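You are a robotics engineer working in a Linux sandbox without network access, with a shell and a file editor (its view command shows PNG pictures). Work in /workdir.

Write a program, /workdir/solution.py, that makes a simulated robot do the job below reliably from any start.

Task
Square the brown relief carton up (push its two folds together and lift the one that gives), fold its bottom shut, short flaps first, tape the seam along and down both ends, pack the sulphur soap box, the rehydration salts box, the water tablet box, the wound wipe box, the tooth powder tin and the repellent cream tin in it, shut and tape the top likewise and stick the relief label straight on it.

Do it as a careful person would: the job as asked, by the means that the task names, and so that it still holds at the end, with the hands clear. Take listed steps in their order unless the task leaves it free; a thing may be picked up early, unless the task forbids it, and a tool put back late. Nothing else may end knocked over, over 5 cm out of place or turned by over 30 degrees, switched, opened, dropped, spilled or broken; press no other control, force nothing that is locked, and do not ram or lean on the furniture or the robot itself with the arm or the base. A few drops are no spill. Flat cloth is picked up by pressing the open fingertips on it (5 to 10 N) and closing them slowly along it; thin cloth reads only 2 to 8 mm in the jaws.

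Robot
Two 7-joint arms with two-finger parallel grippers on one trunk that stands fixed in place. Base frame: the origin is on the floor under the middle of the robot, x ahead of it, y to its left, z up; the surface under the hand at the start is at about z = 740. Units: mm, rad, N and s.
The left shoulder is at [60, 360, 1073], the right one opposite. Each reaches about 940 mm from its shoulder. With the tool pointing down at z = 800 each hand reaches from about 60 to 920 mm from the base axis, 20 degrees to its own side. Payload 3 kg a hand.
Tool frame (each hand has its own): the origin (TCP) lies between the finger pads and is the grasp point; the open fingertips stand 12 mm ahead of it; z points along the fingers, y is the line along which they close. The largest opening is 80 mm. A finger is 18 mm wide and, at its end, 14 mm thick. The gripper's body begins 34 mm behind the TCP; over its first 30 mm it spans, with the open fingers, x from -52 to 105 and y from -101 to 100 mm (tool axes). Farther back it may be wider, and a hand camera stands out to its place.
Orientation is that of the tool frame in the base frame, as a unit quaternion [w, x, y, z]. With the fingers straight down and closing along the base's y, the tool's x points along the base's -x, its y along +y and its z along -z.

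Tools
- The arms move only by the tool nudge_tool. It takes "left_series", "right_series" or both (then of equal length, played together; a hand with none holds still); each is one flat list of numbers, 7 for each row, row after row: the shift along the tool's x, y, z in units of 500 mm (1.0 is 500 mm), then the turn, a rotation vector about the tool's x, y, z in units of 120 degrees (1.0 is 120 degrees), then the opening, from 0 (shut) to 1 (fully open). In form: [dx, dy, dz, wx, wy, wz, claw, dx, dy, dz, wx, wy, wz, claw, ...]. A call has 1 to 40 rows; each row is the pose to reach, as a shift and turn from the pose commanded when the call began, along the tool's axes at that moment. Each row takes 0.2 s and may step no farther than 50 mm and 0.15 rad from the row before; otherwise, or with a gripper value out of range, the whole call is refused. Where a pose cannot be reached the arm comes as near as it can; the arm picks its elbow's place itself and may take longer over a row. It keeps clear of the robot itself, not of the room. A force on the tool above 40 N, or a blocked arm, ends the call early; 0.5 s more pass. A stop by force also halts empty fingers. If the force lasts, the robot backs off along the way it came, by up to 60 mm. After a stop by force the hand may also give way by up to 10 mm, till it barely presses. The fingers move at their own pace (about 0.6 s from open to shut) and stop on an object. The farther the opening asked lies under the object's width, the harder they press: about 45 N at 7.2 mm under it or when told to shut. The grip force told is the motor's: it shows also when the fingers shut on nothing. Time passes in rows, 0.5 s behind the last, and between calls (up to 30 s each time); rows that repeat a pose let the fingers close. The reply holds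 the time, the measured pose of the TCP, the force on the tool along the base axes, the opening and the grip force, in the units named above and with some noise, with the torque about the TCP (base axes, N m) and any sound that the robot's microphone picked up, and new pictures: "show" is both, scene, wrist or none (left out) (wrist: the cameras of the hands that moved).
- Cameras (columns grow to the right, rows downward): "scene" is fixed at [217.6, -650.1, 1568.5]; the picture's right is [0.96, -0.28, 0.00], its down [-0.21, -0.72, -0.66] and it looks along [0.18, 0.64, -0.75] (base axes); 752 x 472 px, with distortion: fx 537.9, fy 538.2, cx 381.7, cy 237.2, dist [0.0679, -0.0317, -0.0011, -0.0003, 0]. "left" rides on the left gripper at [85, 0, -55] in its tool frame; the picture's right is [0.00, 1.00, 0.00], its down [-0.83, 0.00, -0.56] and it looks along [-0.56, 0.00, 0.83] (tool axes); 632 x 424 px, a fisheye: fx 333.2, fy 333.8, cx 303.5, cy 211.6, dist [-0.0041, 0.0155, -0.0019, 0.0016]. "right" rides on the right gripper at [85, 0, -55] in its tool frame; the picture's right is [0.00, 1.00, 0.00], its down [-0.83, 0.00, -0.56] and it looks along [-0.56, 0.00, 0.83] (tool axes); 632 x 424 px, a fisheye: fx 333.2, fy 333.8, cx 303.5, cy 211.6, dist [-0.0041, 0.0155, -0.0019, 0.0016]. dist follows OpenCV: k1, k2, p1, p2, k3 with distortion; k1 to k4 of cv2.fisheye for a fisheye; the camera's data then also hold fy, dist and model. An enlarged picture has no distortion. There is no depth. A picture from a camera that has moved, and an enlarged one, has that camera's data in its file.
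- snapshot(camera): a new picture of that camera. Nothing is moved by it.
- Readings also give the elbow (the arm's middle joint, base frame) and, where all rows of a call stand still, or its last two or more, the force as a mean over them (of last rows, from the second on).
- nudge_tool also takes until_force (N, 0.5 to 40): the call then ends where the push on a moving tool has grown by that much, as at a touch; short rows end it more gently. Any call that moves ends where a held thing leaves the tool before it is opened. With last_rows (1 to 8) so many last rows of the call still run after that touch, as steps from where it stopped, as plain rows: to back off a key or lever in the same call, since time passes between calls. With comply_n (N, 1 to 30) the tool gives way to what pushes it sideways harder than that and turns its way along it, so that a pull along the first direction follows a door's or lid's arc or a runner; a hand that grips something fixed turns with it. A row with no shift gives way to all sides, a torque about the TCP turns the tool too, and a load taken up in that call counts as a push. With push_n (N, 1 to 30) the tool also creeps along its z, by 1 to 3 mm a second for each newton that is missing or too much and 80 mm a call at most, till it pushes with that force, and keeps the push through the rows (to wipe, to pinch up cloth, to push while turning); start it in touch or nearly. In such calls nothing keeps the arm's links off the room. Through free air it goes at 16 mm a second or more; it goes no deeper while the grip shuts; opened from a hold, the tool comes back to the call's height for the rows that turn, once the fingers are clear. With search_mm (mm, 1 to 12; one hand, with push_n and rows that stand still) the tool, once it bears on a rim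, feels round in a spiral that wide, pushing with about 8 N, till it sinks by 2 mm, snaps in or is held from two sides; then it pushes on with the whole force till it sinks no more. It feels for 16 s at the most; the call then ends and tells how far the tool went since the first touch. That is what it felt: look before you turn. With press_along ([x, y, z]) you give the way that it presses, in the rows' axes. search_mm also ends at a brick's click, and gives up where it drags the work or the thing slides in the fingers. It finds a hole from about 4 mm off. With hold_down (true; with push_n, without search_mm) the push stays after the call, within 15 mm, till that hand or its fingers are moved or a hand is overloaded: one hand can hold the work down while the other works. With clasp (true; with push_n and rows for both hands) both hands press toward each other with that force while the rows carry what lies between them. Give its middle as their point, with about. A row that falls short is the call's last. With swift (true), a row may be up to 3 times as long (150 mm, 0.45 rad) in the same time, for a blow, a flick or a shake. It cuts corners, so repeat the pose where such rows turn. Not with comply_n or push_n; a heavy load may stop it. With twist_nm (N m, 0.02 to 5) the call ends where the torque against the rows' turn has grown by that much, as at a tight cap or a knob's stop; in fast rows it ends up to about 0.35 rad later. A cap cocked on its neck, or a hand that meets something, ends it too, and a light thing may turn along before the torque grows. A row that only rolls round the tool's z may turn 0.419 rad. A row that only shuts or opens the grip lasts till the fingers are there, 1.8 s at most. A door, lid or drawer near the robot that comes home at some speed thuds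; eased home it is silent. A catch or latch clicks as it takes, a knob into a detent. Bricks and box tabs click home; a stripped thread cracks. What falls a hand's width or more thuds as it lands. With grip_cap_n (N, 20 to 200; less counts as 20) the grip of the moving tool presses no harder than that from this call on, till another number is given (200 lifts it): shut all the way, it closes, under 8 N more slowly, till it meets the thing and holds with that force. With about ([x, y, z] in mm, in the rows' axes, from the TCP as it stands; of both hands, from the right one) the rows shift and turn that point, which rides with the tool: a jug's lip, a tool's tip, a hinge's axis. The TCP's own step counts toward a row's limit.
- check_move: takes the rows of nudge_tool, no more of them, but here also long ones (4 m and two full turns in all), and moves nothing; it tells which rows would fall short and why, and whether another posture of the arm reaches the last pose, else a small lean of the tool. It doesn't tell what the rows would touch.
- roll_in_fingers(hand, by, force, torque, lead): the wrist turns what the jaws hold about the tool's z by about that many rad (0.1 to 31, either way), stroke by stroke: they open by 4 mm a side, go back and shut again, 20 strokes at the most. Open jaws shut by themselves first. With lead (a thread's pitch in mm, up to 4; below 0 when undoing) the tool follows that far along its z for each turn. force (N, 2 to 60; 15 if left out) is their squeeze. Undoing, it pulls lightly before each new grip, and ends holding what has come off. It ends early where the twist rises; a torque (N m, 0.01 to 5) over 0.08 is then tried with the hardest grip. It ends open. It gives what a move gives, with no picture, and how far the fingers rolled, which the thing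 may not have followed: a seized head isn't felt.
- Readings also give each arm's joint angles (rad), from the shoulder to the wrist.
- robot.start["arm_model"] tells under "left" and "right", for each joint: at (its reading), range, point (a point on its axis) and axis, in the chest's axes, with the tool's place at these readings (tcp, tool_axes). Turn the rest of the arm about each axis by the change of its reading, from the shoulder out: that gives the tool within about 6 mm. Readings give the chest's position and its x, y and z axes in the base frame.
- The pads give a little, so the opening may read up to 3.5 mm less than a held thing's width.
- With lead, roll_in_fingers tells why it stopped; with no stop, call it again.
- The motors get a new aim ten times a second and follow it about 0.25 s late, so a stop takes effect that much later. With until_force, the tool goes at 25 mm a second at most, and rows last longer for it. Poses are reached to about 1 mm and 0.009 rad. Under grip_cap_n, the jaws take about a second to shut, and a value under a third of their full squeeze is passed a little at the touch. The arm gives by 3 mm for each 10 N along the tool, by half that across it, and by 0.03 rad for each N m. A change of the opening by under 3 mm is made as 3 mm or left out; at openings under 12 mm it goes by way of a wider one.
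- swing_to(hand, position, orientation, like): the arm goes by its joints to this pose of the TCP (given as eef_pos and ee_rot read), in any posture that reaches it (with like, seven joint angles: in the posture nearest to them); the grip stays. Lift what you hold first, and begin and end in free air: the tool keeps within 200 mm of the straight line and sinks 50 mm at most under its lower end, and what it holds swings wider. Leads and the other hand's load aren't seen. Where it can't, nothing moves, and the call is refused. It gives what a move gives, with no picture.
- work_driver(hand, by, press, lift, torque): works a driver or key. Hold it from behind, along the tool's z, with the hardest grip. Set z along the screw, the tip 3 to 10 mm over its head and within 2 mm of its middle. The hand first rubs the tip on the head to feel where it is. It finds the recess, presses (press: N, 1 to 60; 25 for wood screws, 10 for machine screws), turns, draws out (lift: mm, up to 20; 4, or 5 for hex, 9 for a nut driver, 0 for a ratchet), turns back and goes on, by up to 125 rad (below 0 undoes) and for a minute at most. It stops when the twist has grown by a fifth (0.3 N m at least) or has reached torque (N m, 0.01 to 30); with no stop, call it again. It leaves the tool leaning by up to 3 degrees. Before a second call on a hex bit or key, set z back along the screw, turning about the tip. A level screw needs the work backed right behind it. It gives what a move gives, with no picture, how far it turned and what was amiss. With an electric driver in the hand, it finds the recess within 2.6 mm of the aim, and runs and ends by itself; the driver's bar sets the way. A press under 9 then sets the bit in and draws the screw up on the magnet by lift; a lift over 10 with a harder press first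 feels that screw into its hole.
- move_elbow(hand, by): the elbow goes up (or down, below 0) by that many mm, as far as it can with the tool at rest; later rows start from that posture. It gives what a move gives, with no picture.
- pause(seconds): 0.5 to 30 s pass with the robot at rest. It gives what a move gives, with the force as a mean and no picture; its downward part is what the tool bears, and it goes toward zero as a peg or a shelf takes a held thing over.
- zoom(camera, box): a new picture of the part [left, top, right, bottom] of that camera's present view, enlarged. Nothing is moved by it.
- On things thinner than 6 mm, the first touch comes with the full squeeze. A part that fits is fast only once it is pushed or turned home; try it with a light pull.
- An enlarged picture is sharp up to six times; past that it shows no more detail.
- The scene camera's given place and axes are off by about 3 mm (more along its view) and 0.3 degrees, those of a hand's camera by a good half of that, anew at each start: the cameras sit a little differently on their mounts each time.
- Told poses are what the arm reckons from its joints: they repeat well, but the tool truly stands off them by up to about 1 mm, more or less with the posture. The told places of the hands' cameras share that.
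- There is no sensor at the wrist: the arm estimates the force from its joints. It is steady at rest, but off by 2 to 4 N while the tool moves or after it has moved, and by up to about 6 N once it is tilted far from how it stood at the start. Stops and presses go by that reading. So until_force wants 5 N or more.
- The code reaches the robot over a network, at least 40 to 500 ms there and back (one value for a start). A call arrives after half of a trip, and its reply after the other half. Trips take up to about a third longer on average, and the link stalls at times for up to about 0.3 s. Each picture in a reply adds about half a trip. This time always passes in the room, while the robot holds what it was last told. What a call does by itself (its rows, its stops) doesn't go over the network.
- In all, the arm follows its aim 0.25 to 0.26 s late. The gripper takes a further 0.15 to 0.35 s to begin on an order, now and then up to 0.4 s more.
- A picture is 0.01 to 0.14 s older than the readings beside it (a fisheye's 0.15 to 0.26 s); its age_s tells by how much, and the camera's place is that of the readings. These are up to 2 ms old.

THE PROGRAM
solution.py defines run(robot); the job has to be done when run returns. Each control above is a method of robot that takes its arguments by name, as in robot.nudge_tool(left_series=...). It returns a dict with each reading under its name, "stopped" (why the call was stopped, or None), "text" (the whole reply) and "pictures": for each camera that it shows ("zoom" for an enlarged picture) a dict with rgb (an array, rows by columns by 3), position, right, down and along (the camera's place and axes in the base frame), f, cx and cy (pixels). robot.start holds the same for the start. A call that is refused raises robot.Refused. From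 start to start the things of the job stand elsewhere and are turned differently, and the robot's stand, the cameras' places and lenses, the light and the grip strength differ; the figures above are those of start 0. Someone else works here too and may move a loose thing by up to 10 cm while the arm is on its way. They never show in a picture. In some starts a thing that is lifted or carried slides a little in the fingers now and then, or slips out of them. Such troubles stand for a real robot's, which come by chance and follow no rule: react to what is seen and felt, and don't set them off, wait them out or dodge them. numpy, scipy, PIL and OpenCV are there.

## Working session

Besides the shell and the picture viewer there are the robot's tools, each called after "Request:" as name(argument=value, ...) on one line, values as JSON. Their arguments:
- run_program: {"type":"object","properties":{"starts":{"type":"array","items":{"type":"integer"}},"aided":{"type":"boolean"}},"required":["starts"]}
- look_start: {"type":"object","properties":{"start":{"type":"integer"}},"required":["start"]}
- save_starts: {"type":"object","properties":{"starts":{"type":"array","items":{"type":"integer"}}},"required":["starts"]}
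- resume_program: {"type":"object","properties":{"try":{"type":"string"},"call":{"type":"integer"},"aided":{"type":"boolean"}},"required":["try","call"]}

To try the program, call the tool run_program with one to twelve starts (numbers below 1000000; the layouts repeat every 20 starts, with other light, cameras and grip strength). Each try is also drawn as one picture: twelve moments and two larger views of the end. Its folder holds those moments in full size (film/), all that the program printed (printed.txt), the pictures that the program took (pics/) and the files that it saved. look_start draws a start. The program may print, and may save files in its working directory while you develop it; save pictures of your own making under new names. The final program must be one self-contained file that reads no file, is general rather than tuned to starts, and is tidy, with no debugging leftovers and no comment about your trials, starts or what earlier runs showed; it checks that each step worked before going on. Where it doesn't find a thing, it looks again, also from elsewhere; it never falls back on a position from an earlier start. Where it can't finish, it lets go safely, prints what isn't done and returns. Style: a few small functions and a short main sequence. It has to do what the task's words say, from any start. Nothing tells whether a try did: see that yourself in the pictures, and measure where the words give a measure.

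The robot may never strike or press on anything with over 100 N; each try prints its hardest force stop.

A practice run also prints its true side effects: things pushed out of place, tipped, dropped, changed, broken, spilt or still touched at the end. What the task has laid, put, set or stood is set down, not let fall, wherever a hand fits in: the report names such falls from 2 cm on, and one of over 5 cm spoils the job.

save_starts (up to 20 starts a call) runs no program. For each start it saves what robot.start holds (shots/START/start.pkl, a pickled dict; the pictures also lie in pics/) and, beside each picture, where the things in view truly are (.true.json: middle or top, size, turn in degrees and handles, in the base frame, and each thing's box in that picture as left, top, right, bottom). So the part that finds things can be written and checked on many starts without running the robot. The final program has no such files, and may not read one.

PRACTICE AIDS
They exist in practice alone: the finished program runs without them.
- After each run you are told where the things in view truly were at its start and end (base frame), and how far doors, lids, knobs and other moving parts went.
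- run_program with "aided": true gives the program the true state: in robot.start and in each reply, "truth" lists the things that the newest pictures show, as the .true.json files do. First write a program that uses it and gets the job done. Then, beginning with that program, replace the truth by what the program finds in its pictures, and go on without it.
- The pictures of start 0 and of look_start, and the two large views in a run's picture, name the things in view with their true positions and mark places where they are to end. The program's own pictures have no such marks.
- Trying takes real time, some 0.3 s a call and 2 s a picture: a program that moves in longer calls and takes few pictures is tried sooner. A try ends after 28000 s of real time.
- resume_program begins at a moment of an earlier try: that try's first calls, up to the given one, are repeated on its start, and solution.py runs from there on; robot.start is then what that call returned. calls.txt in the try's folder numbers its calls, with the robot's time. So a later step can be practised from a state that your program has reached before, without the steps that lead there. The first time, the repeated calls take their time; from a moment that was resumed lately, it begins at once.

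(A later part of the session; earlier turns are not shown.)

View /workdir/v/m.png

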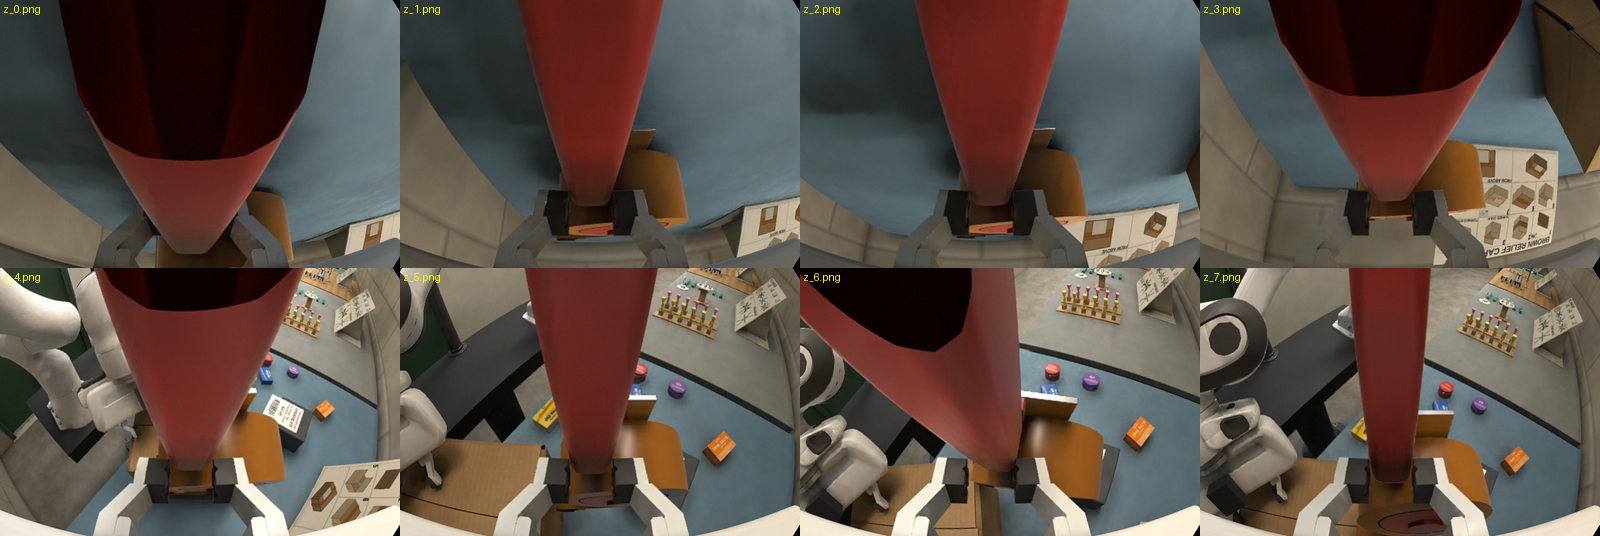

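```bash
cd /workdir; wc -l p/*.py; cat p/a_core.py p/b_cam.py
```

```text
  301 p/a_core.py
  163 p/b_cam.py
  313 p/c_things.py
  217 p/d_carton.py
  258 p/e_tape.py
  197 p/f_pack.py
   63 p/g_label.py
   68 p/h_main.py
  136 p/z_dev.py
 1716 total
"""Sets up the relief carton, packs it, tapes it shut and labels it.

Things are found by their colours in the hand cameras' pictures, and placed by fitting their outlines.
Lengths are in mm and angles in degrees; heights count from the bench. STEPS, at the end, is the job.
"""
from collections import namedtuple
from contextlib import suppress
from functools import partial
from itertools import product

import cv2
import numpy as np
from scipy.optimize import minimize
from scipy.spatial.transform import Rotation

X, Y, Z = np.eye(3)
SIDE = {"left": 1, "right": -1}
HANDS = SIDE.items()
SHOULDER = {"left": (60, 360), "right": (60, -360)}
TABLE = 740.0
TIP = 12.0                      # fingertips ahead of the grasp point
CARRY = 270.0                   # a height that clears everything on the bench
STILL = (None, None, None)      # a way point that changes nothing
ANY = np.inf                    # slack for a move that need not arrive


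class Trouble(Exception):
    """A step did not work."""


class Slipped(Trouble):
    """A held thing left the fingers."""


def check(worked, complaint):
    if not worked:
        raise Trouble(complaint)


# ---------------------------------------------------------------- geometry

def vec(*v):
    return np.array(v, float)


def floats(values):
    return [float(v) for v in values]


def sin(deg):
    return np.sin(np.radians(deg))


def cos(deg):
    return np.cos(np.radians(deg))


def unit(v):
    return np.asarray(v, float) / np.linalg.norm(v)


def wrap(deg, period=360):
    return (deg + period / 2) % period - period / 2


def rot(axis, deg):
    return Rotation.from_rotvec(axis * np.radians(deg)).as_matrix()


def rotvec(R):
    return Rotation.from_matrix(R).as_rotvec()


def down(yaw):
    """Fingers down; at yaw 0 they close along y and the camera is on the robot's side."""
    return rot(Z, yaw) @ np.diag([-1.0, 1.0, -1.0])


def reach(hand, p):
    return np.linalg.norm(p[:2] - SHOULDER[hand])


def lifted(pose, by):
    return pose[0] + by * Z, pose[1], pose[2]


def gap(a, b):
    """How far two poses are apart, in mm."""
    return max(np.linalg.norm(a[0] - b[0]), 90 * np.linalg.norm(rotvec(a[1].T @ b[1])))


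def azimuth(hand, p):
    x, y = p[:2] - SHOULDER[hand]
    return np.degrees(np.arctan2(y, x))


def twist(hand, pose):
    """How far from mid-range the wrist of a hand pointing down is turned."""
    yaw = np.degrees(np.arctan2(-pose[1][0, 1], pose[1][1, 1]))
    return wrap(yaw - azimuth(hand, pose[0]) + 45 * SIDE[hand])


def elbow_up(hand, pose):
    """Roughly the joint angles of an arm that has its hand pointing down and its elbow on top."""
    return np.radians([-SIDE[hand] * azimuth(hand, pose[0]), 10, 0, 120, 0, 60, SIDE[hand] * twist(hand, pose) - 45])


class Place:
    """A frame on the table: calling it turns local coordinates into base ones."""

    def __init__(self, x, y, yaw, z=0, pitch=0, roll=0):
        self.o, self.yaw, self.z, self.pitch, self.roll = vec(x, y, TABLE + z), yaw, z, pitch, roll
        self.R = Rotation.from_euler("ZYX", (yaw, pitch, roll), degrees=True).as_matrix()

    def __call__(self, *v):
        return self.o + self.R @ vec(*v)

    def points(self, local):
        return self.o + np.array(local) @ self.R.T

    def local(self, p):
        return (p - self.o) @ self.R

    def moved(self, dx=0, dy=0, turn=0):
        return Place(*self(dx, dy, 0)[:2], self.yaw + turn, self.z)

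    def tips(self, at, R, opening=None):
        """Hand pose with the fingertips' middle at a local point, turned by a local R."""
        R = self.R @ R
        return self(*at) - TIP * R[:, 2], R, opening


# ---------------------------------------------------------------- motion

class Arms:
    """Moves the hands through absolute poses (position, rotation, opening in mm)."""

    def __init__(self, robot):
        self.robot, self.now = robot, robot.start
        self.aim = {h: (*self.pose(h), 80.0) for h, _ in HANDS}
        self.squint = {h: np.zeros(3) for h, _ in HANDS}
        self.gain = {h: np.ones(3) for h, _ in HANDS}
        self.held, self.pressing = {}, {}

    def pose(self, hand):
        w, x, y, z = self.now[hand + "_ee_rot"]
        return vec(*self.now[hand + "_eef_pos"]), Rotation.from_quat([x, y, z, w]).as_matrix()

    def force(self, hand):
        return vec(*self.now[hand + "_force"])

    def width(self, hand):
        return self.now[hand + "_grip_width"]

    def last_heard(self, sound):
        return any(line.startswith("heard") and line.endswith(sound) for line in self.now["text"].splitlines())

    def sync(self, *hands):
        for h in hands or self.aim:
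            self.aim[h] = (*self.pose(h), self.aim[h][2])

    def rows(self, ways, step):
        """Cuts way points into rows, equally many for each hand; None keeps a value."""
        last = {h: self.aim[h] for h in ways}
        rows = []
        for i in range(max(map(len, ways.values()))):
            goal = {h: tuple(a if v is None else v for a, v in zip(last[h], w[min(i, len(w) - 1)]))
                    for h, w in ways.items()}
            turn = {h: rotvec(last[h][1].T @ goal[h][1]) for h in ways}
            n = max(1, *(int(np.ceil(max(np.linalg.norm(goal[h][0] - last[h][0]) / step,
                                         np.linalg.norm(turn[h]) / 0.12) - 1e-6)) for h in ways))
            for t in np.arange(1, n + 1) / n:
                rows.append({h: (last[h][0] + t * (goal[h][0] - last[h][0]),
                                 last[h][1] @ Rotation.from_rotvec(t * turn[h]).as_matrix(),
                                 goal[h][2]) for h in ways})
            last = goal
        return rows

    def series(self, hand, rows):
        p0, R0, _ = self.aim[hand]
        return [float(v) for p, R, opening in (row[hand] for row in rows)
                for v in (*R0.T @ (p - p0) / 500, *rotvec(R0.T @ R) / np.radians(120), opening / 80)]

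    def go(self, step=40, show="none", slack=14, **kw):
        """go(left=way, right=way, ...); returns True if until_force ended the move."""
        ways = {h: kw.pop(h) for h, _ in HANDS if h in kw}
        self.follow_creep({h: self.pressing.pop(h) for h in ways if h in self.pressing})
        rows = self.rows({h: w if isinstance(w, list) else [w] for h, w in ways.items()}, step)
        goal = rows[-1]
        while rows:
            n = 1
            while n < min(40, len(rows)) and all(
                    np.linalg.norm(rotvec(self.aim[h][1].T @ rows[n][h][1])) < 2 for h in ways):
                n += 1
            part, rows = rows[:n], rows[n:]
            self.now = self.robot.nudge_tool(show="none" if rows else show, **kw,
                                             **{h + "_series": self.series(h, part) for h in ways})
            self.aim.update(part[-1])
            if self.now["stopped"]:
                self.sync()
            elif "push_n" in kw:
                self.follow_creep(dict.fromkeys(ways, kw["push_n"]))
            if self.touched():
                return True
            if any(gap(self.pose(h), self.aim[h]) > 14 for h in ways):
                self.sync(*ways)
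                check(all(gap(self.pose(h), goal[h]) <= slack for h in ways), "a pose was out of reach")
                break
        return False

    def touched(self):
        """Whether the last move ended at an awaited touch; anything else that ended it is trouble."""
        stopped = self.now["stopped"] or ""
        for h, width in self.held.items():
            if self.width(h) < width - 10 or "left the tool" in stopped:
                del self.held[h]
                raise Slipped(f"something slipped out of the {h} hand")
        check(not stopped or "as much as was asked" in stopped, stopped)
        return bool(stopped)

    def both(self, poses, **kw):
        """Follows a list of {hand: pose}."""
        return self.go(**{h: [p[h] for p in poses] for h in poses[0]}, **kw)

    def follow_creep(self, newtons):
        """A pressing hand finds its own height; its aim lies lower by as much as the arm gives."""
        for h, newton in newtons.items():
            p, R, opening = self.aim[h]
            self.aim[h] = vec(*p[:2], self.pose(h)[0][2] - 0.15 * newton * (1 + R[2, 2] ** 2)), R, opening

    def shifted(self, hand, by, opening=None):
        return self.aim[hand][0] + by, None, opening

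    def raised(self, hand, height):
        return self.shifted(hand, Z * max(0, TABLE + height - self.aim[hand][0][2]))

    def grip(self, hand, newton=200):
        self.go(**{hand: [(None, None, 0)] * 4}, grip_cap_n=newton)
        self.held[hand] = self.width(hand)
        return self.held[hand]

    def open(self, hand, opening):
        self.held.pop(hand, None)
        self.go(**{hand: [(None, None, opening)] * 4})

    def press(self, hand, newton, way=(STILL,) * 8, **kw):
        """Follows the way while pressing down."""
        self.go(**{hand: list(way)}, push_n=newton, press_along=floats(-self.aim[hand][1][2]), **kw)

    def hold_down(self, hand, newton, rows=8):
        self.press(hand, newton, [STILL] * rows, hold_down=True)
        self.pressing[hand] = newton

    def swing(self, hand, pose, like=None):
        """Goes to a pose in a posture like the one given; if it must, it goes straight and changes posture there."""
        x, y, z, w = Rotation.from_matrix(pose[1]).as_quat()
        by_joints = partial(self.robot.swing_to, hand=hand, position=floats(pose[0]), orientation=floats((w, x, y, z)),
                            like=floats(like or elbow_up(hand, pose)))
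        try:
            self.now = by_joints()
        except self.robot.Refused:
            self.go(**{hand: pose}, slack=ANY)
            with suppress(self.robot.Refused):
                self.now = by_joints()
        self.sync(hand)
        self.touched()

    def rise(self, hand):
        """Goes up clear of the bench; an arm too folded or stretched for that makes for its middle reach as well."""
        self.go(**{hand: self.raised(hand, CARRY)}, slack=ANY)
        p = self.raised(hand, CARRY)[0]
        if p[2] > self.aim[hand][0][2] + 80:
            p[:2] += unit(p[:2] - SHOULDER[hand]) * np.clip(500 - reach(hand, p), -120, 120)
            self.go(**{hand: (p, None, None)}, step=20, slack=80)

    def travel(self, hand, pose, slack=80):
        """Takes the hand over everything on the bench to a pose."""
        above = vec(*pose[0][:2], max(pose[0][2], TABLE + CARRY))
        above[:2] -= unit(above[:2] - SHOULDER[hand]) * max(0, reach(hand, above) - 750)
        self.rise(hand)
        self.swing(hand, (above, *pose[1:]))
        self.go(**{hand: pose}, slack=slack)

    def look(self, *hands):
        """Comes to rest and gives those hands' pictures."""
        self.go(show="wrist", **{h: STILL for h in hands})
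        self.sync(*hands)
        return [self.picture(h) for h in hands]

    def look_from(self, **ways):
        self.go(slack=ANY, **ways)
        return self.look(*ways)

    def picture(self, hand):
        pic = self.now["pictures"][hand]
        axes = np.array([pic["right"], pic["down"], pic["along"]])
        return dict(pic, axes=Rotation.from_rotvec(self.squint[hand]).as_matrix().T @ axes, opening=self.width(hand),
                    rgb=cv2.GaussianBlur(np.float32(pic["rgb"] * self.gain[hand]), (0, 0), 0.7))

    def wait(self, seconds):
        self.now = self.robot.pause(seconds=seconds)


# ---------------------------------------------------------------- cameras

BENCH = vec(60, 74, 82)
# hue, its tolerance, the least saturation and the least value
COLOURS = {"bench": (199, 15, 0.1, 30), "card": (31, 12, 0.3, 18), "red": (1, 12, 0.25, 30),
           "yellow": (50, 9, 0.3, 30), "orange": (23, 7, 0.4, 55), "blue": (226, 12, 0.28, 30),
           "green": (115, 40, 0.2, 30), "purple": (278, 35, 0.2, 30), "roll": (27, 12, 0.62, 20)}
Fit = namedtuple("Fit", "place rest match area")


def camera_pose(target, yaw, tilt, distance):
    """Hand pose whose camera has the target clear of the fingers; tilt 0 looks straight down."""
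    R = rot(Z, yaw) @ rot(Y, 24 - tilt) @ down(0)
    return target - R @ (vec(85, 0, -55) + distance * vec(-sin(24), 0, cos(24))), R, 80


def project(pic, points):
    """Pixels of base points in a hand camera's picture."""
    c = (points - pic["position"]) @ pic["axes"].T
    r = np.hypot(c[..., :1], c[..., 1:2]) + 1e-9
    t = np.arctan2(r, c[..., 2:])
    xy = c[..., :2] / r * t * np.polyval([*pic["dist"][::-1], 1], t * t)
    return xy * [pic["f"], pic["fy"]] + [pic["cx"], pic["cy"]]


def sample(pic, points):
    """Hue, saturation and value that a picture shows at an array of base points."""
    u, v = np.float32(project(pic, points)).transpose(2, 0, 1)
    return cv2.split(cv2.cvtColor(cv2.remap(pic["rgb"], u, v, cv2.INTER_LINEAR), cv2.COLOR_RGB2HSV))


class View:
    """The part of a picture around a point, cast on a plane that is level or faces the camera."""

    def __init__(self, pic, centre, half, n=320, level=False):
        self.eye, self.centre, self.n, self.scale = pic["position"], centre, n, n / 2 / half
        self.normal = Z if level else unit(centre - self.eye)
        ex = unit(np.cross(Y, self.normal))
        self.axes = np.array([ex, np.cross(self.normal, ex)])
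        self.points = centre + (np.mgrid[:n, :n].T - n / 2) / self.scale @ self.axes
        self.hue, self.sat, self.val = sample(pic, self.points)
        u, v = project(pic, self.points).transpose(2, 0, 1)
        past_fingers = (v < pic["cy"] + 68) | (abs(u - pic["cx"]) < 1.3 * pic["opening"])
        self.seen = (self.val > 0) & past_fingers & (v < pic["cy"] + 170)

    def has(self, colour):
        if colour == "white":
            return self.seen & (self.sat < 0.22) & (self.val > 1.3 * self.light())
        if colour == "black":
            return self.seen & (self.sat < 0.3) & (self.val < 0.8 * self.light()) & ~self.has("bench")
        hue, within, sat, val = COLOURS[colour]
        return self.seen & (abs(wrap(self.hue - hue)) < within) & (self.sat > sat) & (self.val > val)

    def light(self):
        """The brightness of the bench nearby."""
        bench, size = np.float32(self.has("bench")), (int(250 * self.scale),) * 2
        return (cv2.blur(self.val * bench, size) + 1) / (cv2.blur(bench, size) + 1 / BENCH[2])

    def score(self, colour, glossy=False):
        """Positive where the colour is, negative where it surely is not."""
        own = self.has(colour) | glossy & self.seen & (self.val > 150) & ~self.has("card")
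        return cv2.GaussianBlur(np.float32(np.select([own, self.has("bench"), self.seen], [1, -1, -0.25])), (0, 0), 1)

    def cover(self, solids):
        """The outline of convex solids, each given by its corners, as a mask."""
        mask = np.zeros((self.n, self.n), np.uint8)
        for corners in solids:
            ray = corners - self.eye
            hit = self.eye + ray * ((self.centre - self.eye) @ self.normal / (ray @ self.normal))[:, None]
            pixels = (hit - self.centre) @ self.axes.T * self.scale + self.n / 2
            cv2.fillConvexPoly(mask, cv2.convexHull(np.int32(np.clip(pixels, -9e3, 9e3) * 16)), 1, shift=4)
        return mask


def colour_gain(pic, target):
    """What takes a camera's colour cast out, judged by the bench, which is the bluest large thing in view."""
    view = View(pic, target + 100 * X, 130, level=True)
    rgb = cv2.cvtColor(cv2.merge([view.hue, view.sat, view.val]), cv2.COLOR_HSV2RGB)[view.seen & (view.val > 35)]
    blue = rgb[:, 2] / (rgb[:, 0] + 1)
    return BENCH / np.median(rgb[abs(blue / np.percentile(blue, 85) - 1) < 0.12], axis=0)


def calibrate(arms, targets, height=490):
    """Turns each camera half round on the spot; how the picture shifts tells how it is off its told aim."""
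    def turned(yaws):
        return {h: [camera_pose(targets[h], -s * yaw, 0, height) for yaw in yaws] for h, s in HANDS}

    def tint(pic, target, half):
        view = View(pic, target, half, 2 * half, level=True)
        return cv2.GaussianBlur(view.sat * np.minimum(view.val, 80) * cos(view.hue - 20), (0, 0), 1.5)

    for (h, _), pic in zip(HANDS, arms.look_from(**turned((0, 60, 120, 180)))):
        arms.gain[h] = colour_gain(pic, targets[h])
    backward = [arms.picture(h) for h, _ in HANDS]
    for (h, _), first, second in zip(HANDS, arms.look_from(**turned((120, 60, 0))), backward):
        match = cv2.matchTemplate(tint(second, targets[h], 180), tint(first, targets[h], 150), cv2.TM_CCOEFF_NORMED)
        _, best, _, at = cv2.minMaxLoc(match)
        short('  cal',h,round(best,3),vec(*at)-30,arms.gain[h].round(2))
        if best > 0.8:
            arms.squint[h] = first["axes"] @ np.cross(-Z, (vec(*at, 30) - 30) / 2 / height)
    return [arms.picture(h) for h, _ in HANDS]


def block(place, x, y, z):
    return place.points([(a, b, c) for a in x for b in y for c in z])


def disc(place, radius, z):
    return place.points([(radius * cos(t), radius * sin(t), c) for t in range(0, 360, 20) for c in z])


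def share(pic, colour, corners):
    """How much of a patch shows a colour."""
    view = View(pic, corners.mean(0), 160)
    return view.has(colour)[view.cover([corners]) > 0].mean()


def plan(pics, z=0):
    """Views of the whole work area at a height above the bench, 4 mm to a pixel."""
    return [View(pic, vec(550, -250, TABLE + z), 800, 400, level=True) for pic in pics]


def spread(mask, size):
    return cv2.blur(np.float32(mask), (size // 4, size // 4))


def seek(pics, z, heat, allowed):
    """The allowed x, y at a height where heat(view) is greatest."""
    views = plan(pics, z)
    points = views[0].points
    total = sum(heat(view) for view in views) * allowed(points)
    return points.reshape(-1, 3)[total.argmax(), :2]


def descend(loss, guesses, steps):
    v = np.array(min(guesses, key=loss), float)
    for size in (1, 0.5, 0.2):
        options = {"initial_simplex": np.vstack([v, v + size * np.diag(steps)]), "xatol": 0.2, "fatol": 5}
        v = minimize(loss, v, method="Nelder-Mead", options=options).x
    return v


def fit(pics, colour, shape, guesses, steps, glossy=False):
    """Moves shape(place, *rest) till its outline suits the pictures best; the match runs from 0 to 1."""
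    def masks(v):
        solids = shape(Place(*v[:3]), *v[3:])
        return [view.cover(solids) for view in views]

    def loss(v):
        return -sum(cv2.sumElems(score * mask)[0] for score, mask in zip(scores, masks(v)))

    corners = np.vstack([c for g in guesses for c in shape(Place(*g[:3]), *g[3:])])
    middle = (corners.min(0) + corners.max(0)) / 2
    views = [View(pic, middle, 1.2 * np.linalg.norm(corners - middle, axis=1).max() + 30) for pic in pics]
    scores = [view.score(colour, glossy) for view in views]
    v = descend(loss, guesses, steps)
    inside = np.concatenate([score[mask > 0] for score, mask in zip(scores, masks(v))])
    DBG.append((views, scores, shape(Place(*v[:3]), *v[3:])))
    match = (inside > 0).sum() / (1 + max((inside != 0).sum(), inside.size / 3))
    return Fit(Place(*v[:3]), v[3:], match, inside.sum() / views[0].scale ** 2)
DBG = []
```

```bash
cd /workdir; cat p/c_things.py
```

```text
# ---------------------------------------------------------------- the things and their shapes

LONG, WIDE = 111.0, 97.0        # half the carton's outer length and width
FLAP = 95.0
RIM, UPTURNED = 94.0, 186.5     # height of the upper creases, upright and bottom up
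FLOOR = 8.0
SPLAYED = -62, 0, -62, 0        # the flaps' angles during the packing
SEAM = 33                       # the seam's heading at which the right arm can tape it

GOODS = {"sulphur soap box": ("yellow", (78, 48, 28)), "rehydration salts box": ("orange", (72, 48, 32)),
         "water tablet box": ("blue", (70, 42, 24)), "wound wipe box": ("green", (66, 50, 30)),
         "tooth powder tin": ("red", (46, 46, 34)), "repellent cream tin": ("purple", (50, 50, 28))}

# the tape gun's side plate and the middle of its handle, from the middle of the roll
PLATE = [(-79, 14, -28), (-79, -40, -28), (107, -72, -28), (116, -58, -28), (21, 18, -28)]
HANDLE = vec(-123.5, -27.5, 0)


def flat_shape(place):
    """The flat carton; its place is the middle of the long wall that lies underneath."""
    return [block(place, (-141, 141), (-301, 111), (0, 12))]


def tube_shape(place, corner):
    """The opened carton on that wall, with the angle that the next wall makes with the bench."""
    return [place.points([(x, y - s * cos(corner), 1 + s * sin(corner))
                          for x in (-141, 141) for y in (-LONG, LONG) for s in (0, 2 * WIDE - 1)])]


def box_shape(crease):
    """The standing carton with its shear and the angles of the left, near, right and far flap."""
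    def shape(place, shear, *flaps):
        solids = [block(Place(0, 0, 0), (-LONG, LONG), (-WIDE, WIDE), (0, crease))]
        for side, phi in zip((0, 90, 180, 270), np.clip(flaps, -120, 90)):
            a, b = (WIDE, LONG) if side % 180 else (LONG, WIDE)
            solids.append(Place(0, 0, side).points([(x, b - s * sin(phi), crease + s * cos(phi) + 2)
                                                    for x in (3 - a, a - 3) for s in (0, FLAP - 2)]))
        return [place.points(c - TABLE * Z + np.outer(c[:, 1], X) * sin(shear)) for c in solids]
    return shape


def gun_shape(place):
    """The red parts of the tape gun: handle and hub."""
    return [block(place, (-153, -26), (-32, -7), (17, 42)), disc(place.moved(34, 8), 37, (56,))]


def gun_parts(gun, view):
    """Masks of the red and the brown that a gun shows in a view; its frame is at the middle of the roll."""
    side = gun.local(view.eye)[2]
    hub = view.cover([disc(gun, 37, (np.copysign(25, side),))]) * (abs(side) > 25)
    red = hub | view.cover([block(gun, (-187, -60), (-38.5, -16.5), (-17, 17))])
    clear = 1 - view.cover([gun.points(PLATE)]) * (side < -28)
    tape = gun.points([(x, y, z) for x, y in ((40, 33), (115, -52)) for z in (-24, 24)])
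    return red * clear, view.cover([disc(gun, 52, (-25, 25)), tape]) * (1 - red) * clear


def label_shape(z):
    return lambda place: [block(place, (-55, 55), (-45.5, 45.5), (z,))]


def good_shape(size, base=0):
    """A box, an upright tin or a tin on its side, at a height above the bench."""
    def shape(place, z=base):
        z = max(z, 0)
        if l == w:
            return [disc(place, l / 2, (z, z + h))]
        if l == h:
            return [place.points([(l / 2 * cos(t), y, z + h / 2 * (1 + sin(t)))
                                  for t in range(0, 360, 20) for y in (-w / 2, w / 2)])]
        return [block(place, (-l / 2, l / 2), (-w / 2, w / 2), (z, z + h))]

    l, w, h = size
    return shape


def near(place, radius):
    return lambda points: np.linalg.norm((points - place.o)[..., :2], axis=-1) < radius


def alike(a, b, distance, turn):
    return near(a, distance)(b.o) and abs(wrap(a.yaw - b.yaw)) < turn


def find_flat(pics, allowed):
    middle = seek(pics, 5, lambda view: spread(view.has("card"), 280), allowed)
    guesses = [(*Place(*middle, yaw)(0, 95, 0)[:2], yaw) for yaw in range(-60, 61, 15)]
    found = fit(pics, "card", flat_shape, guesses, (20, 20, 8))
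    return found.match > 0.85 and found.place


def find_gun(pics, allowed):
    hub = seek(pics, 56, lambda view: spread(view.has("red"), 70), allowed)
    guesses = [(*Place(*hub, yaw)(-34, -8, 0)[:2], yaw) for yaw in range(-180, 180, 10)]
    found = fit(pics, "red", gun_shape, guesses, (8, 8, 5))
    return found.match > 0.75 and found.place


def misfit(views, scores, v):
    gun = Place(*v)
    sunk = max(0, TABLE - 5 - gun.points(PLATE)[:, 2].min())
    return 100 * sunk - sum(cv2.sumElems(score * mask)[0] for view, both in zip(views, scores)
                            for score, mask in zip(both, gun_parts(gun, view)))


def same_handle(gun):
    """Other poses of the gun that have the handle in the same place."""
    for way, roll in product((1, -1), range(0, 360, 90)):
        yaw, pitch = gun.yaw + 90 * (1 - way), way * gun.pitch
        x, y, z = gun(*HANDLE) - Place(0, 0, yaw, 0, pitch, roll)(*HANDLE)
        yield x, y, yaw, z, pitch, roll


def find_fallen(pics, allowed, seam):
    """The frame of a gun that lies any way up, and perhaps on something else; tape on the seam is not its roll."""
    def heat(view):
        red = view.has("red")
        return spread(view.has("roll") & (view.cover(seam) == 0) | red, 100) * np.sqrt(spread(red, 280))

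    def best_of(starts):
        return min((descend(loss, [start], (15, 15, 8, 15, 10, 20)) for start in starts), key=loss)

    middles = [vec(*seek(pics, z + 20, heat, allowed), z) for z in (30, 55, 130, 220)]
    views = [View(pic, middles[2] + TABLE * Z, 330, 300) for pic in pics]
    sharp = [(2 * view.score("red"), (view.score("roll") + np.float32(view.has("card")) / 4) * (1 - view.cover(seam)))
             for view in views]
    soft = [[cv2.GaussianBlur(np.maximum(score, 0), (0, 0), 3) - 0.3 for score in both] for both in sharp]
    loss = partial(misfit, views, sharp)
    best = best_of(min(((x + off * sin(yaw), y - off * cos(yaw), yaw, z, pitch, roll) for x, y, z in middles
                        for yaw in range(0, 360, 12) for off in (-20, 0, 20)), key=partial(misfit, views, soft))
                   for roll, pitch in ((0, 0), (90, -7), (135, 0), (180, 0), (225, 0), (270, -22), (270, 35)))
    best = best_of([best, *same_handle(Place(*best))])
    DBG.append((views,best,-loss(best)/len(views)/views[0].scale**2))
    return -loss(best) > 300 * len(views) and Place(*best)


def find_label(pics, allowed):
    """The white label on top of its black feeder."""
    middle = seek(pics, 75, lambda view: spread(view.has("white"), 90) * spread(view.has("black"), 150), allowed)
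    label, _, match, _ = fit(pics, "white", label_shape(75), [(*middle, yaw) for yaw in range(-40, 41, 10)], (8, 8, 5))
    return match > 0.7 and label


def seek_good(pics, z, colour, allowed):
    return seek(pics, z, lambda view: spread(view.has(colour) + 0.2 * view.has("white"), 48), allowed)


def find_good(pics, allowed, colour, size, z=0):
    """The place and size of one of the goods that lies a known way up."""
    middle = seek_good(pics, z + size[2], colour, allowed)
    found = fit(pics, colour, good_shape(size, z), [(*middle, yaw) for yaw in range(0, 180, 15)], (6, 6, 10), True)
    return found.match > 0.38 and (Place(*found.place.o[:2], found.place.yaw, z), size)


def find_stray(pics, allowed, colour, size):
    """The same for one that may lie any way up, and on something else."""
    l, w, h = size
    middles = {z: seek_good(pics, z + h, colour, allowed) for z in (0, 30, 75)}
    guesses = [(*middle, yaw, z) for z, middle in middles.items() for yaw in range(0, 180, 15)]
    found, size = max(((fit(pics, colour, good_shape(size), guesses, (6, 6, 10, 8), True), size)
                       for size in {(l, w, h), (l, h, w), (w, h, l)}), key=lambda option: option[0].area)
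    z = found.rest[0] if found.rest[0] > 7 else 0
    return found.match > 0.38 and (Place(*found.place.o[:2], found.place.yaw, z), size)


def survey(arms, hand, place):
    """Pictures of a place, from one side after another."""
    for turn, tilts, distance in ((0, (5, 30), 400), (-50, (18, 30), 450), (45, (18, 30), 500)):
        tilt = np.interp(reach(hand, place.o), (350, 700), tilts)
        arms.travel(hand, camera_pose(place.o, azimuth(hand, place.o) + turn, tilt, distance), ANY)
        yield arms.look(hand)[0]


def search(arms, hand, place, find, *what):
    for pic in survey(arms, hand, place):
        found = find([pic], near(place, 220), *what)
        if found:
            return found
    raise Trouble("a thing was nowhere to be seen")


def view_pose(box, hand):
    return camera_pose(box(0, 0, 110), -55 if hand == "left" else 90, 38, 520)


def look_round(arms, poses):
    """Pictures from a high pose of each hand; an arm that has tied itself up gets its elbow back on top."""
    arms.go(slack=ANY, **{h: [arms.raised(h, 350), poses[h]] for h in SIDE})
    for h in "right", "left":
        if abs(arms.now[h + "_joint angles"][2]) > 0.6 or gap(arms.aim[h], poses[h]) > 14:
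            arms.travel(h, poses[h], ANY)
    return arms.look(*SIDE)


def carton_views(arms, box):
    return look_round(arms, {h: view_pose(box, h) for h in SIDE})


def find_tube(arms, flat):
    """The place of the opened carton while it lies on its wall, and the angle at its corner."""
    guesses = [(*flat(dx, dy, 0)[:2], flat.yaw, 85) for dx in (-50, 0, 50) for dy in range(-160, 41, 20)]
    tube, (corner,), match, _ = fit(carton_views(arms, flat.moved(0, -70)), "card", tube_shape, guesses, (15, 15, 5, 8))
    check(match > 0.85, "the opened carton does not lie as it should")
    return tube, corner


def find_box(arms, bench, flaps, box=None, pics=None):
    """Measures the place of the standing carton and the angles of its flaps, beginning with those expected."""
    box = box or bench.box
    guesses = [(*box(dx, dy, 0)[:2], box.yaw + turn, 0, *flaps)
               for dx in (-50, 0, 50) for dy in (-50, 0, 50) for turn in range(-30, 31, 15)]
    pics = pics or carton_views(arms, box)
    found = fit(pics, "card", box_shape(bench.crease), guesses, (15, 15, 6, 4, 15, 15, 15, 15))
    check(found.match > 0.7, "the carton does not stand as it should")
    bench.box, bench.flaps = found.place, found.rest[1:]


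# ---------------------------------------------------------------- the bench

def hand_points(pose):
    """Points on the underside of a hand."""
    p, R, opening = pose
    fingers = [(x, s * (opening / 2 + t), z) for x in (-9, 9) for s in (-1, 1)
               for z, t in ((12, 0), (12, 14), (-10, 18), (-34, 26))]
    body = [(x, y, -34) for x in (-31, 31) for y in np.linspace(-101, 101, 9)]
    camera = [(x, y, z) for x, z in ((65, -34), (105, -34), (-52, -44)) for y in (-25, 25)]
    return p + np.array(fingers + body + camera) @ R.T


def wrist_points(hand, pose):
    """Points round the wrist, which stands out toward the shoulder."""
    p, R, _ = pose
    ring = np.array([(120 * cos(t), 120 * sin(t), -147) for t in range(0, 360, 20)])
    return p - 88 * vec(*unit(p[:2] - SHOULDER[hand]), 0) + ring @ R.T


def open_carton(place):
    """The blocks that the carton takes with its flaps."""
    return [(place, (226, 360, 145)), (place, (226, 200, 190))]


def room(points, blocks):
    """Least distance of the points from blocks (place, size) that stand on the bench."""
    return min(((abs(place.local(points)) - vec(*size) * [.5, .5, 1]).max(1)).min() for place, size in blocks)


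class Bench:
    """Where everything was last seen, and the places chosen to work at."""

    def __init__(self, arms):
        self.gun_home = self.box = self.crease = self.flaps = None
        self.packed, self.failed = [], []
        pics = calibrate(arms, {"left": vec(430, 160, TABLE), "right": vec(430, -490, TABLE)})
        self.find_edges(pics)
        pics += arms.look_from(left=camera_pose(vec(self.front + 300, self.left - 150, TABLE), 0, 24, 560),
                               right=camera_pose(vec(self.front + 300, self.left - 720, TABLE), 0, 24, 560))
        self.find_things(arms, pics[::2], pics[1::2])
        self.choose_places(pics[1::2])

    def find_edges(self, pics):
        views = plan(pics)
        blue = cv2.erode(np.uint8(sum(view.has("bench") for view in views) > 0), np.ones((5, 5))) > 0
        low, high = np.percentile(views[0].points[blue], (0.2, 99.8), axis=0)
        self.front, self.right, self.left = low[0] - 6, low[1] - 6, high[1] + 6

    def holds(self, points):
        x, y = points[..., 0], points[..., 1]
        return (x > self.front + 10) & (x < self.front + 480) & (y > self.right) & (y < self.left)

    def find_things(self, arms, left, right):
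        def beside(low, high):
            return lambda p: self.holds(p) & (self.flat.local(p)[..., 1] > low) & (self.flat.local(p)[..., 1] < high)

        middle = Place(self.front + 200, (self.left + self.right) / 2, 0)
        self.flat = find_flat(left + right, self.holds) or search(arms, "right", middle, find_flat)
        self.gun = find_gun(right, beside(-900, -300)) or search(arms, "right", self.flat.moved(0, -420), find_gun)
        self.label = find_label(left, beside(115, 450)) or search(arms, "left", self.flat.moved(90, 200), find_label)
        self.feeder = [(self.label.moved(28), (120, 118, 76)), (self.label, (110, 91, 76))]
        self.goods = {name: find_good(left, lambda p: beside(115, 900)(p) & ~near(self.label, 70)(p), *look)
                      or search(arms, "left", self.label.moved(-60, 150), find_good, *look)
                      for name, look in GOODS.items()}

    def blocks(self, but=None):
        return self.feeder + [good for name, good in self.goods.items() if name != but]

    def taken(self):
        """The room that the carton takes, flat, while it is opened and standing."""
        return [(place.moved(0, -95), (290, 480, 30)) for place in (self.flat, self.opening)] + [
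            *open_carton(self.spot), (Place(*self.spot.o[:2], 0), (300, 300, 30))]

    def choose_places(self, pics):
        self.opening = Place(max(self.front + 115, 390), self.label.o[1] - 170, 0)
        while room(np.vstack([hand_points(self.opening.tips((0, 133, 1), down(-90), 45)),
                              block(self.opening, (-141, 141), (110,), (0,))]), self.blocks()) < 15:
            self.opening = self.opening.moved(0, -5)
        leaflet = np.vstack([v.points[cv2.erode(np.uint8(v.seen & (v.sat < 0.2) & (v.val > 70)), np.ones((4, 4))) > 0]
                             for v in plan(pics)] + [vec(999, self.label.o[1] - 170, 0)])
        x, y, _ = leaflet.T
        self.back = x[(x > self.front + 330) & (abs(y - self.label.o[1] + 170) < 60)].min()
        self.spot = max((Place(self.front + dx, self.label.o[1] - dy, SEAM)
                         for dx in range(110, 290, 10) for dy in range(150, 380, 10)), key=self.worth)
        self.park = Place(self.front + 200, max(min(self.opening.o[1] - 510, self.spot.o[1] - 480), self.right + 75), 0)

    def worth(self, box):
        """How well a place suits the work on the standing carton."""
        feeder = np.vstack([block(p, (-l / 2, l / 2), (-w / 2, w / 2), (0,)) for p, (l, w, _) in self.feeder])
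        tail = box(-380, 0, 0)
        margins = (770 - reach("left", box.o), reach("right", box.o) - 380, 705 - reach("right", box(106, -207, 0)),
                   reach("right", tail) - 100, reach("right", tail - vec(53, 53, 0)) - 95, tail[0] - 90,
                   room(feeder, [(box, (250, 390, 99)), (box.moved(190), (140, 110, 99))]),
                   room(hand_points(gun_grip(self.gun, 0, 60)), [(box, (2 * LONG, 2 * WIDE, RIM))]),
                   self.back - 195 - box.o[0], box.o[0] - self.front - 120, box.o[1] - self.right - 555)
        goods = room(np.array([place.o for place, _ in self.goods.values()]), [(box, (226, 366, 99))])
        return 3 * min(*margins, 0) + min(*margins, 30) + min(goods, 70) / 2
```

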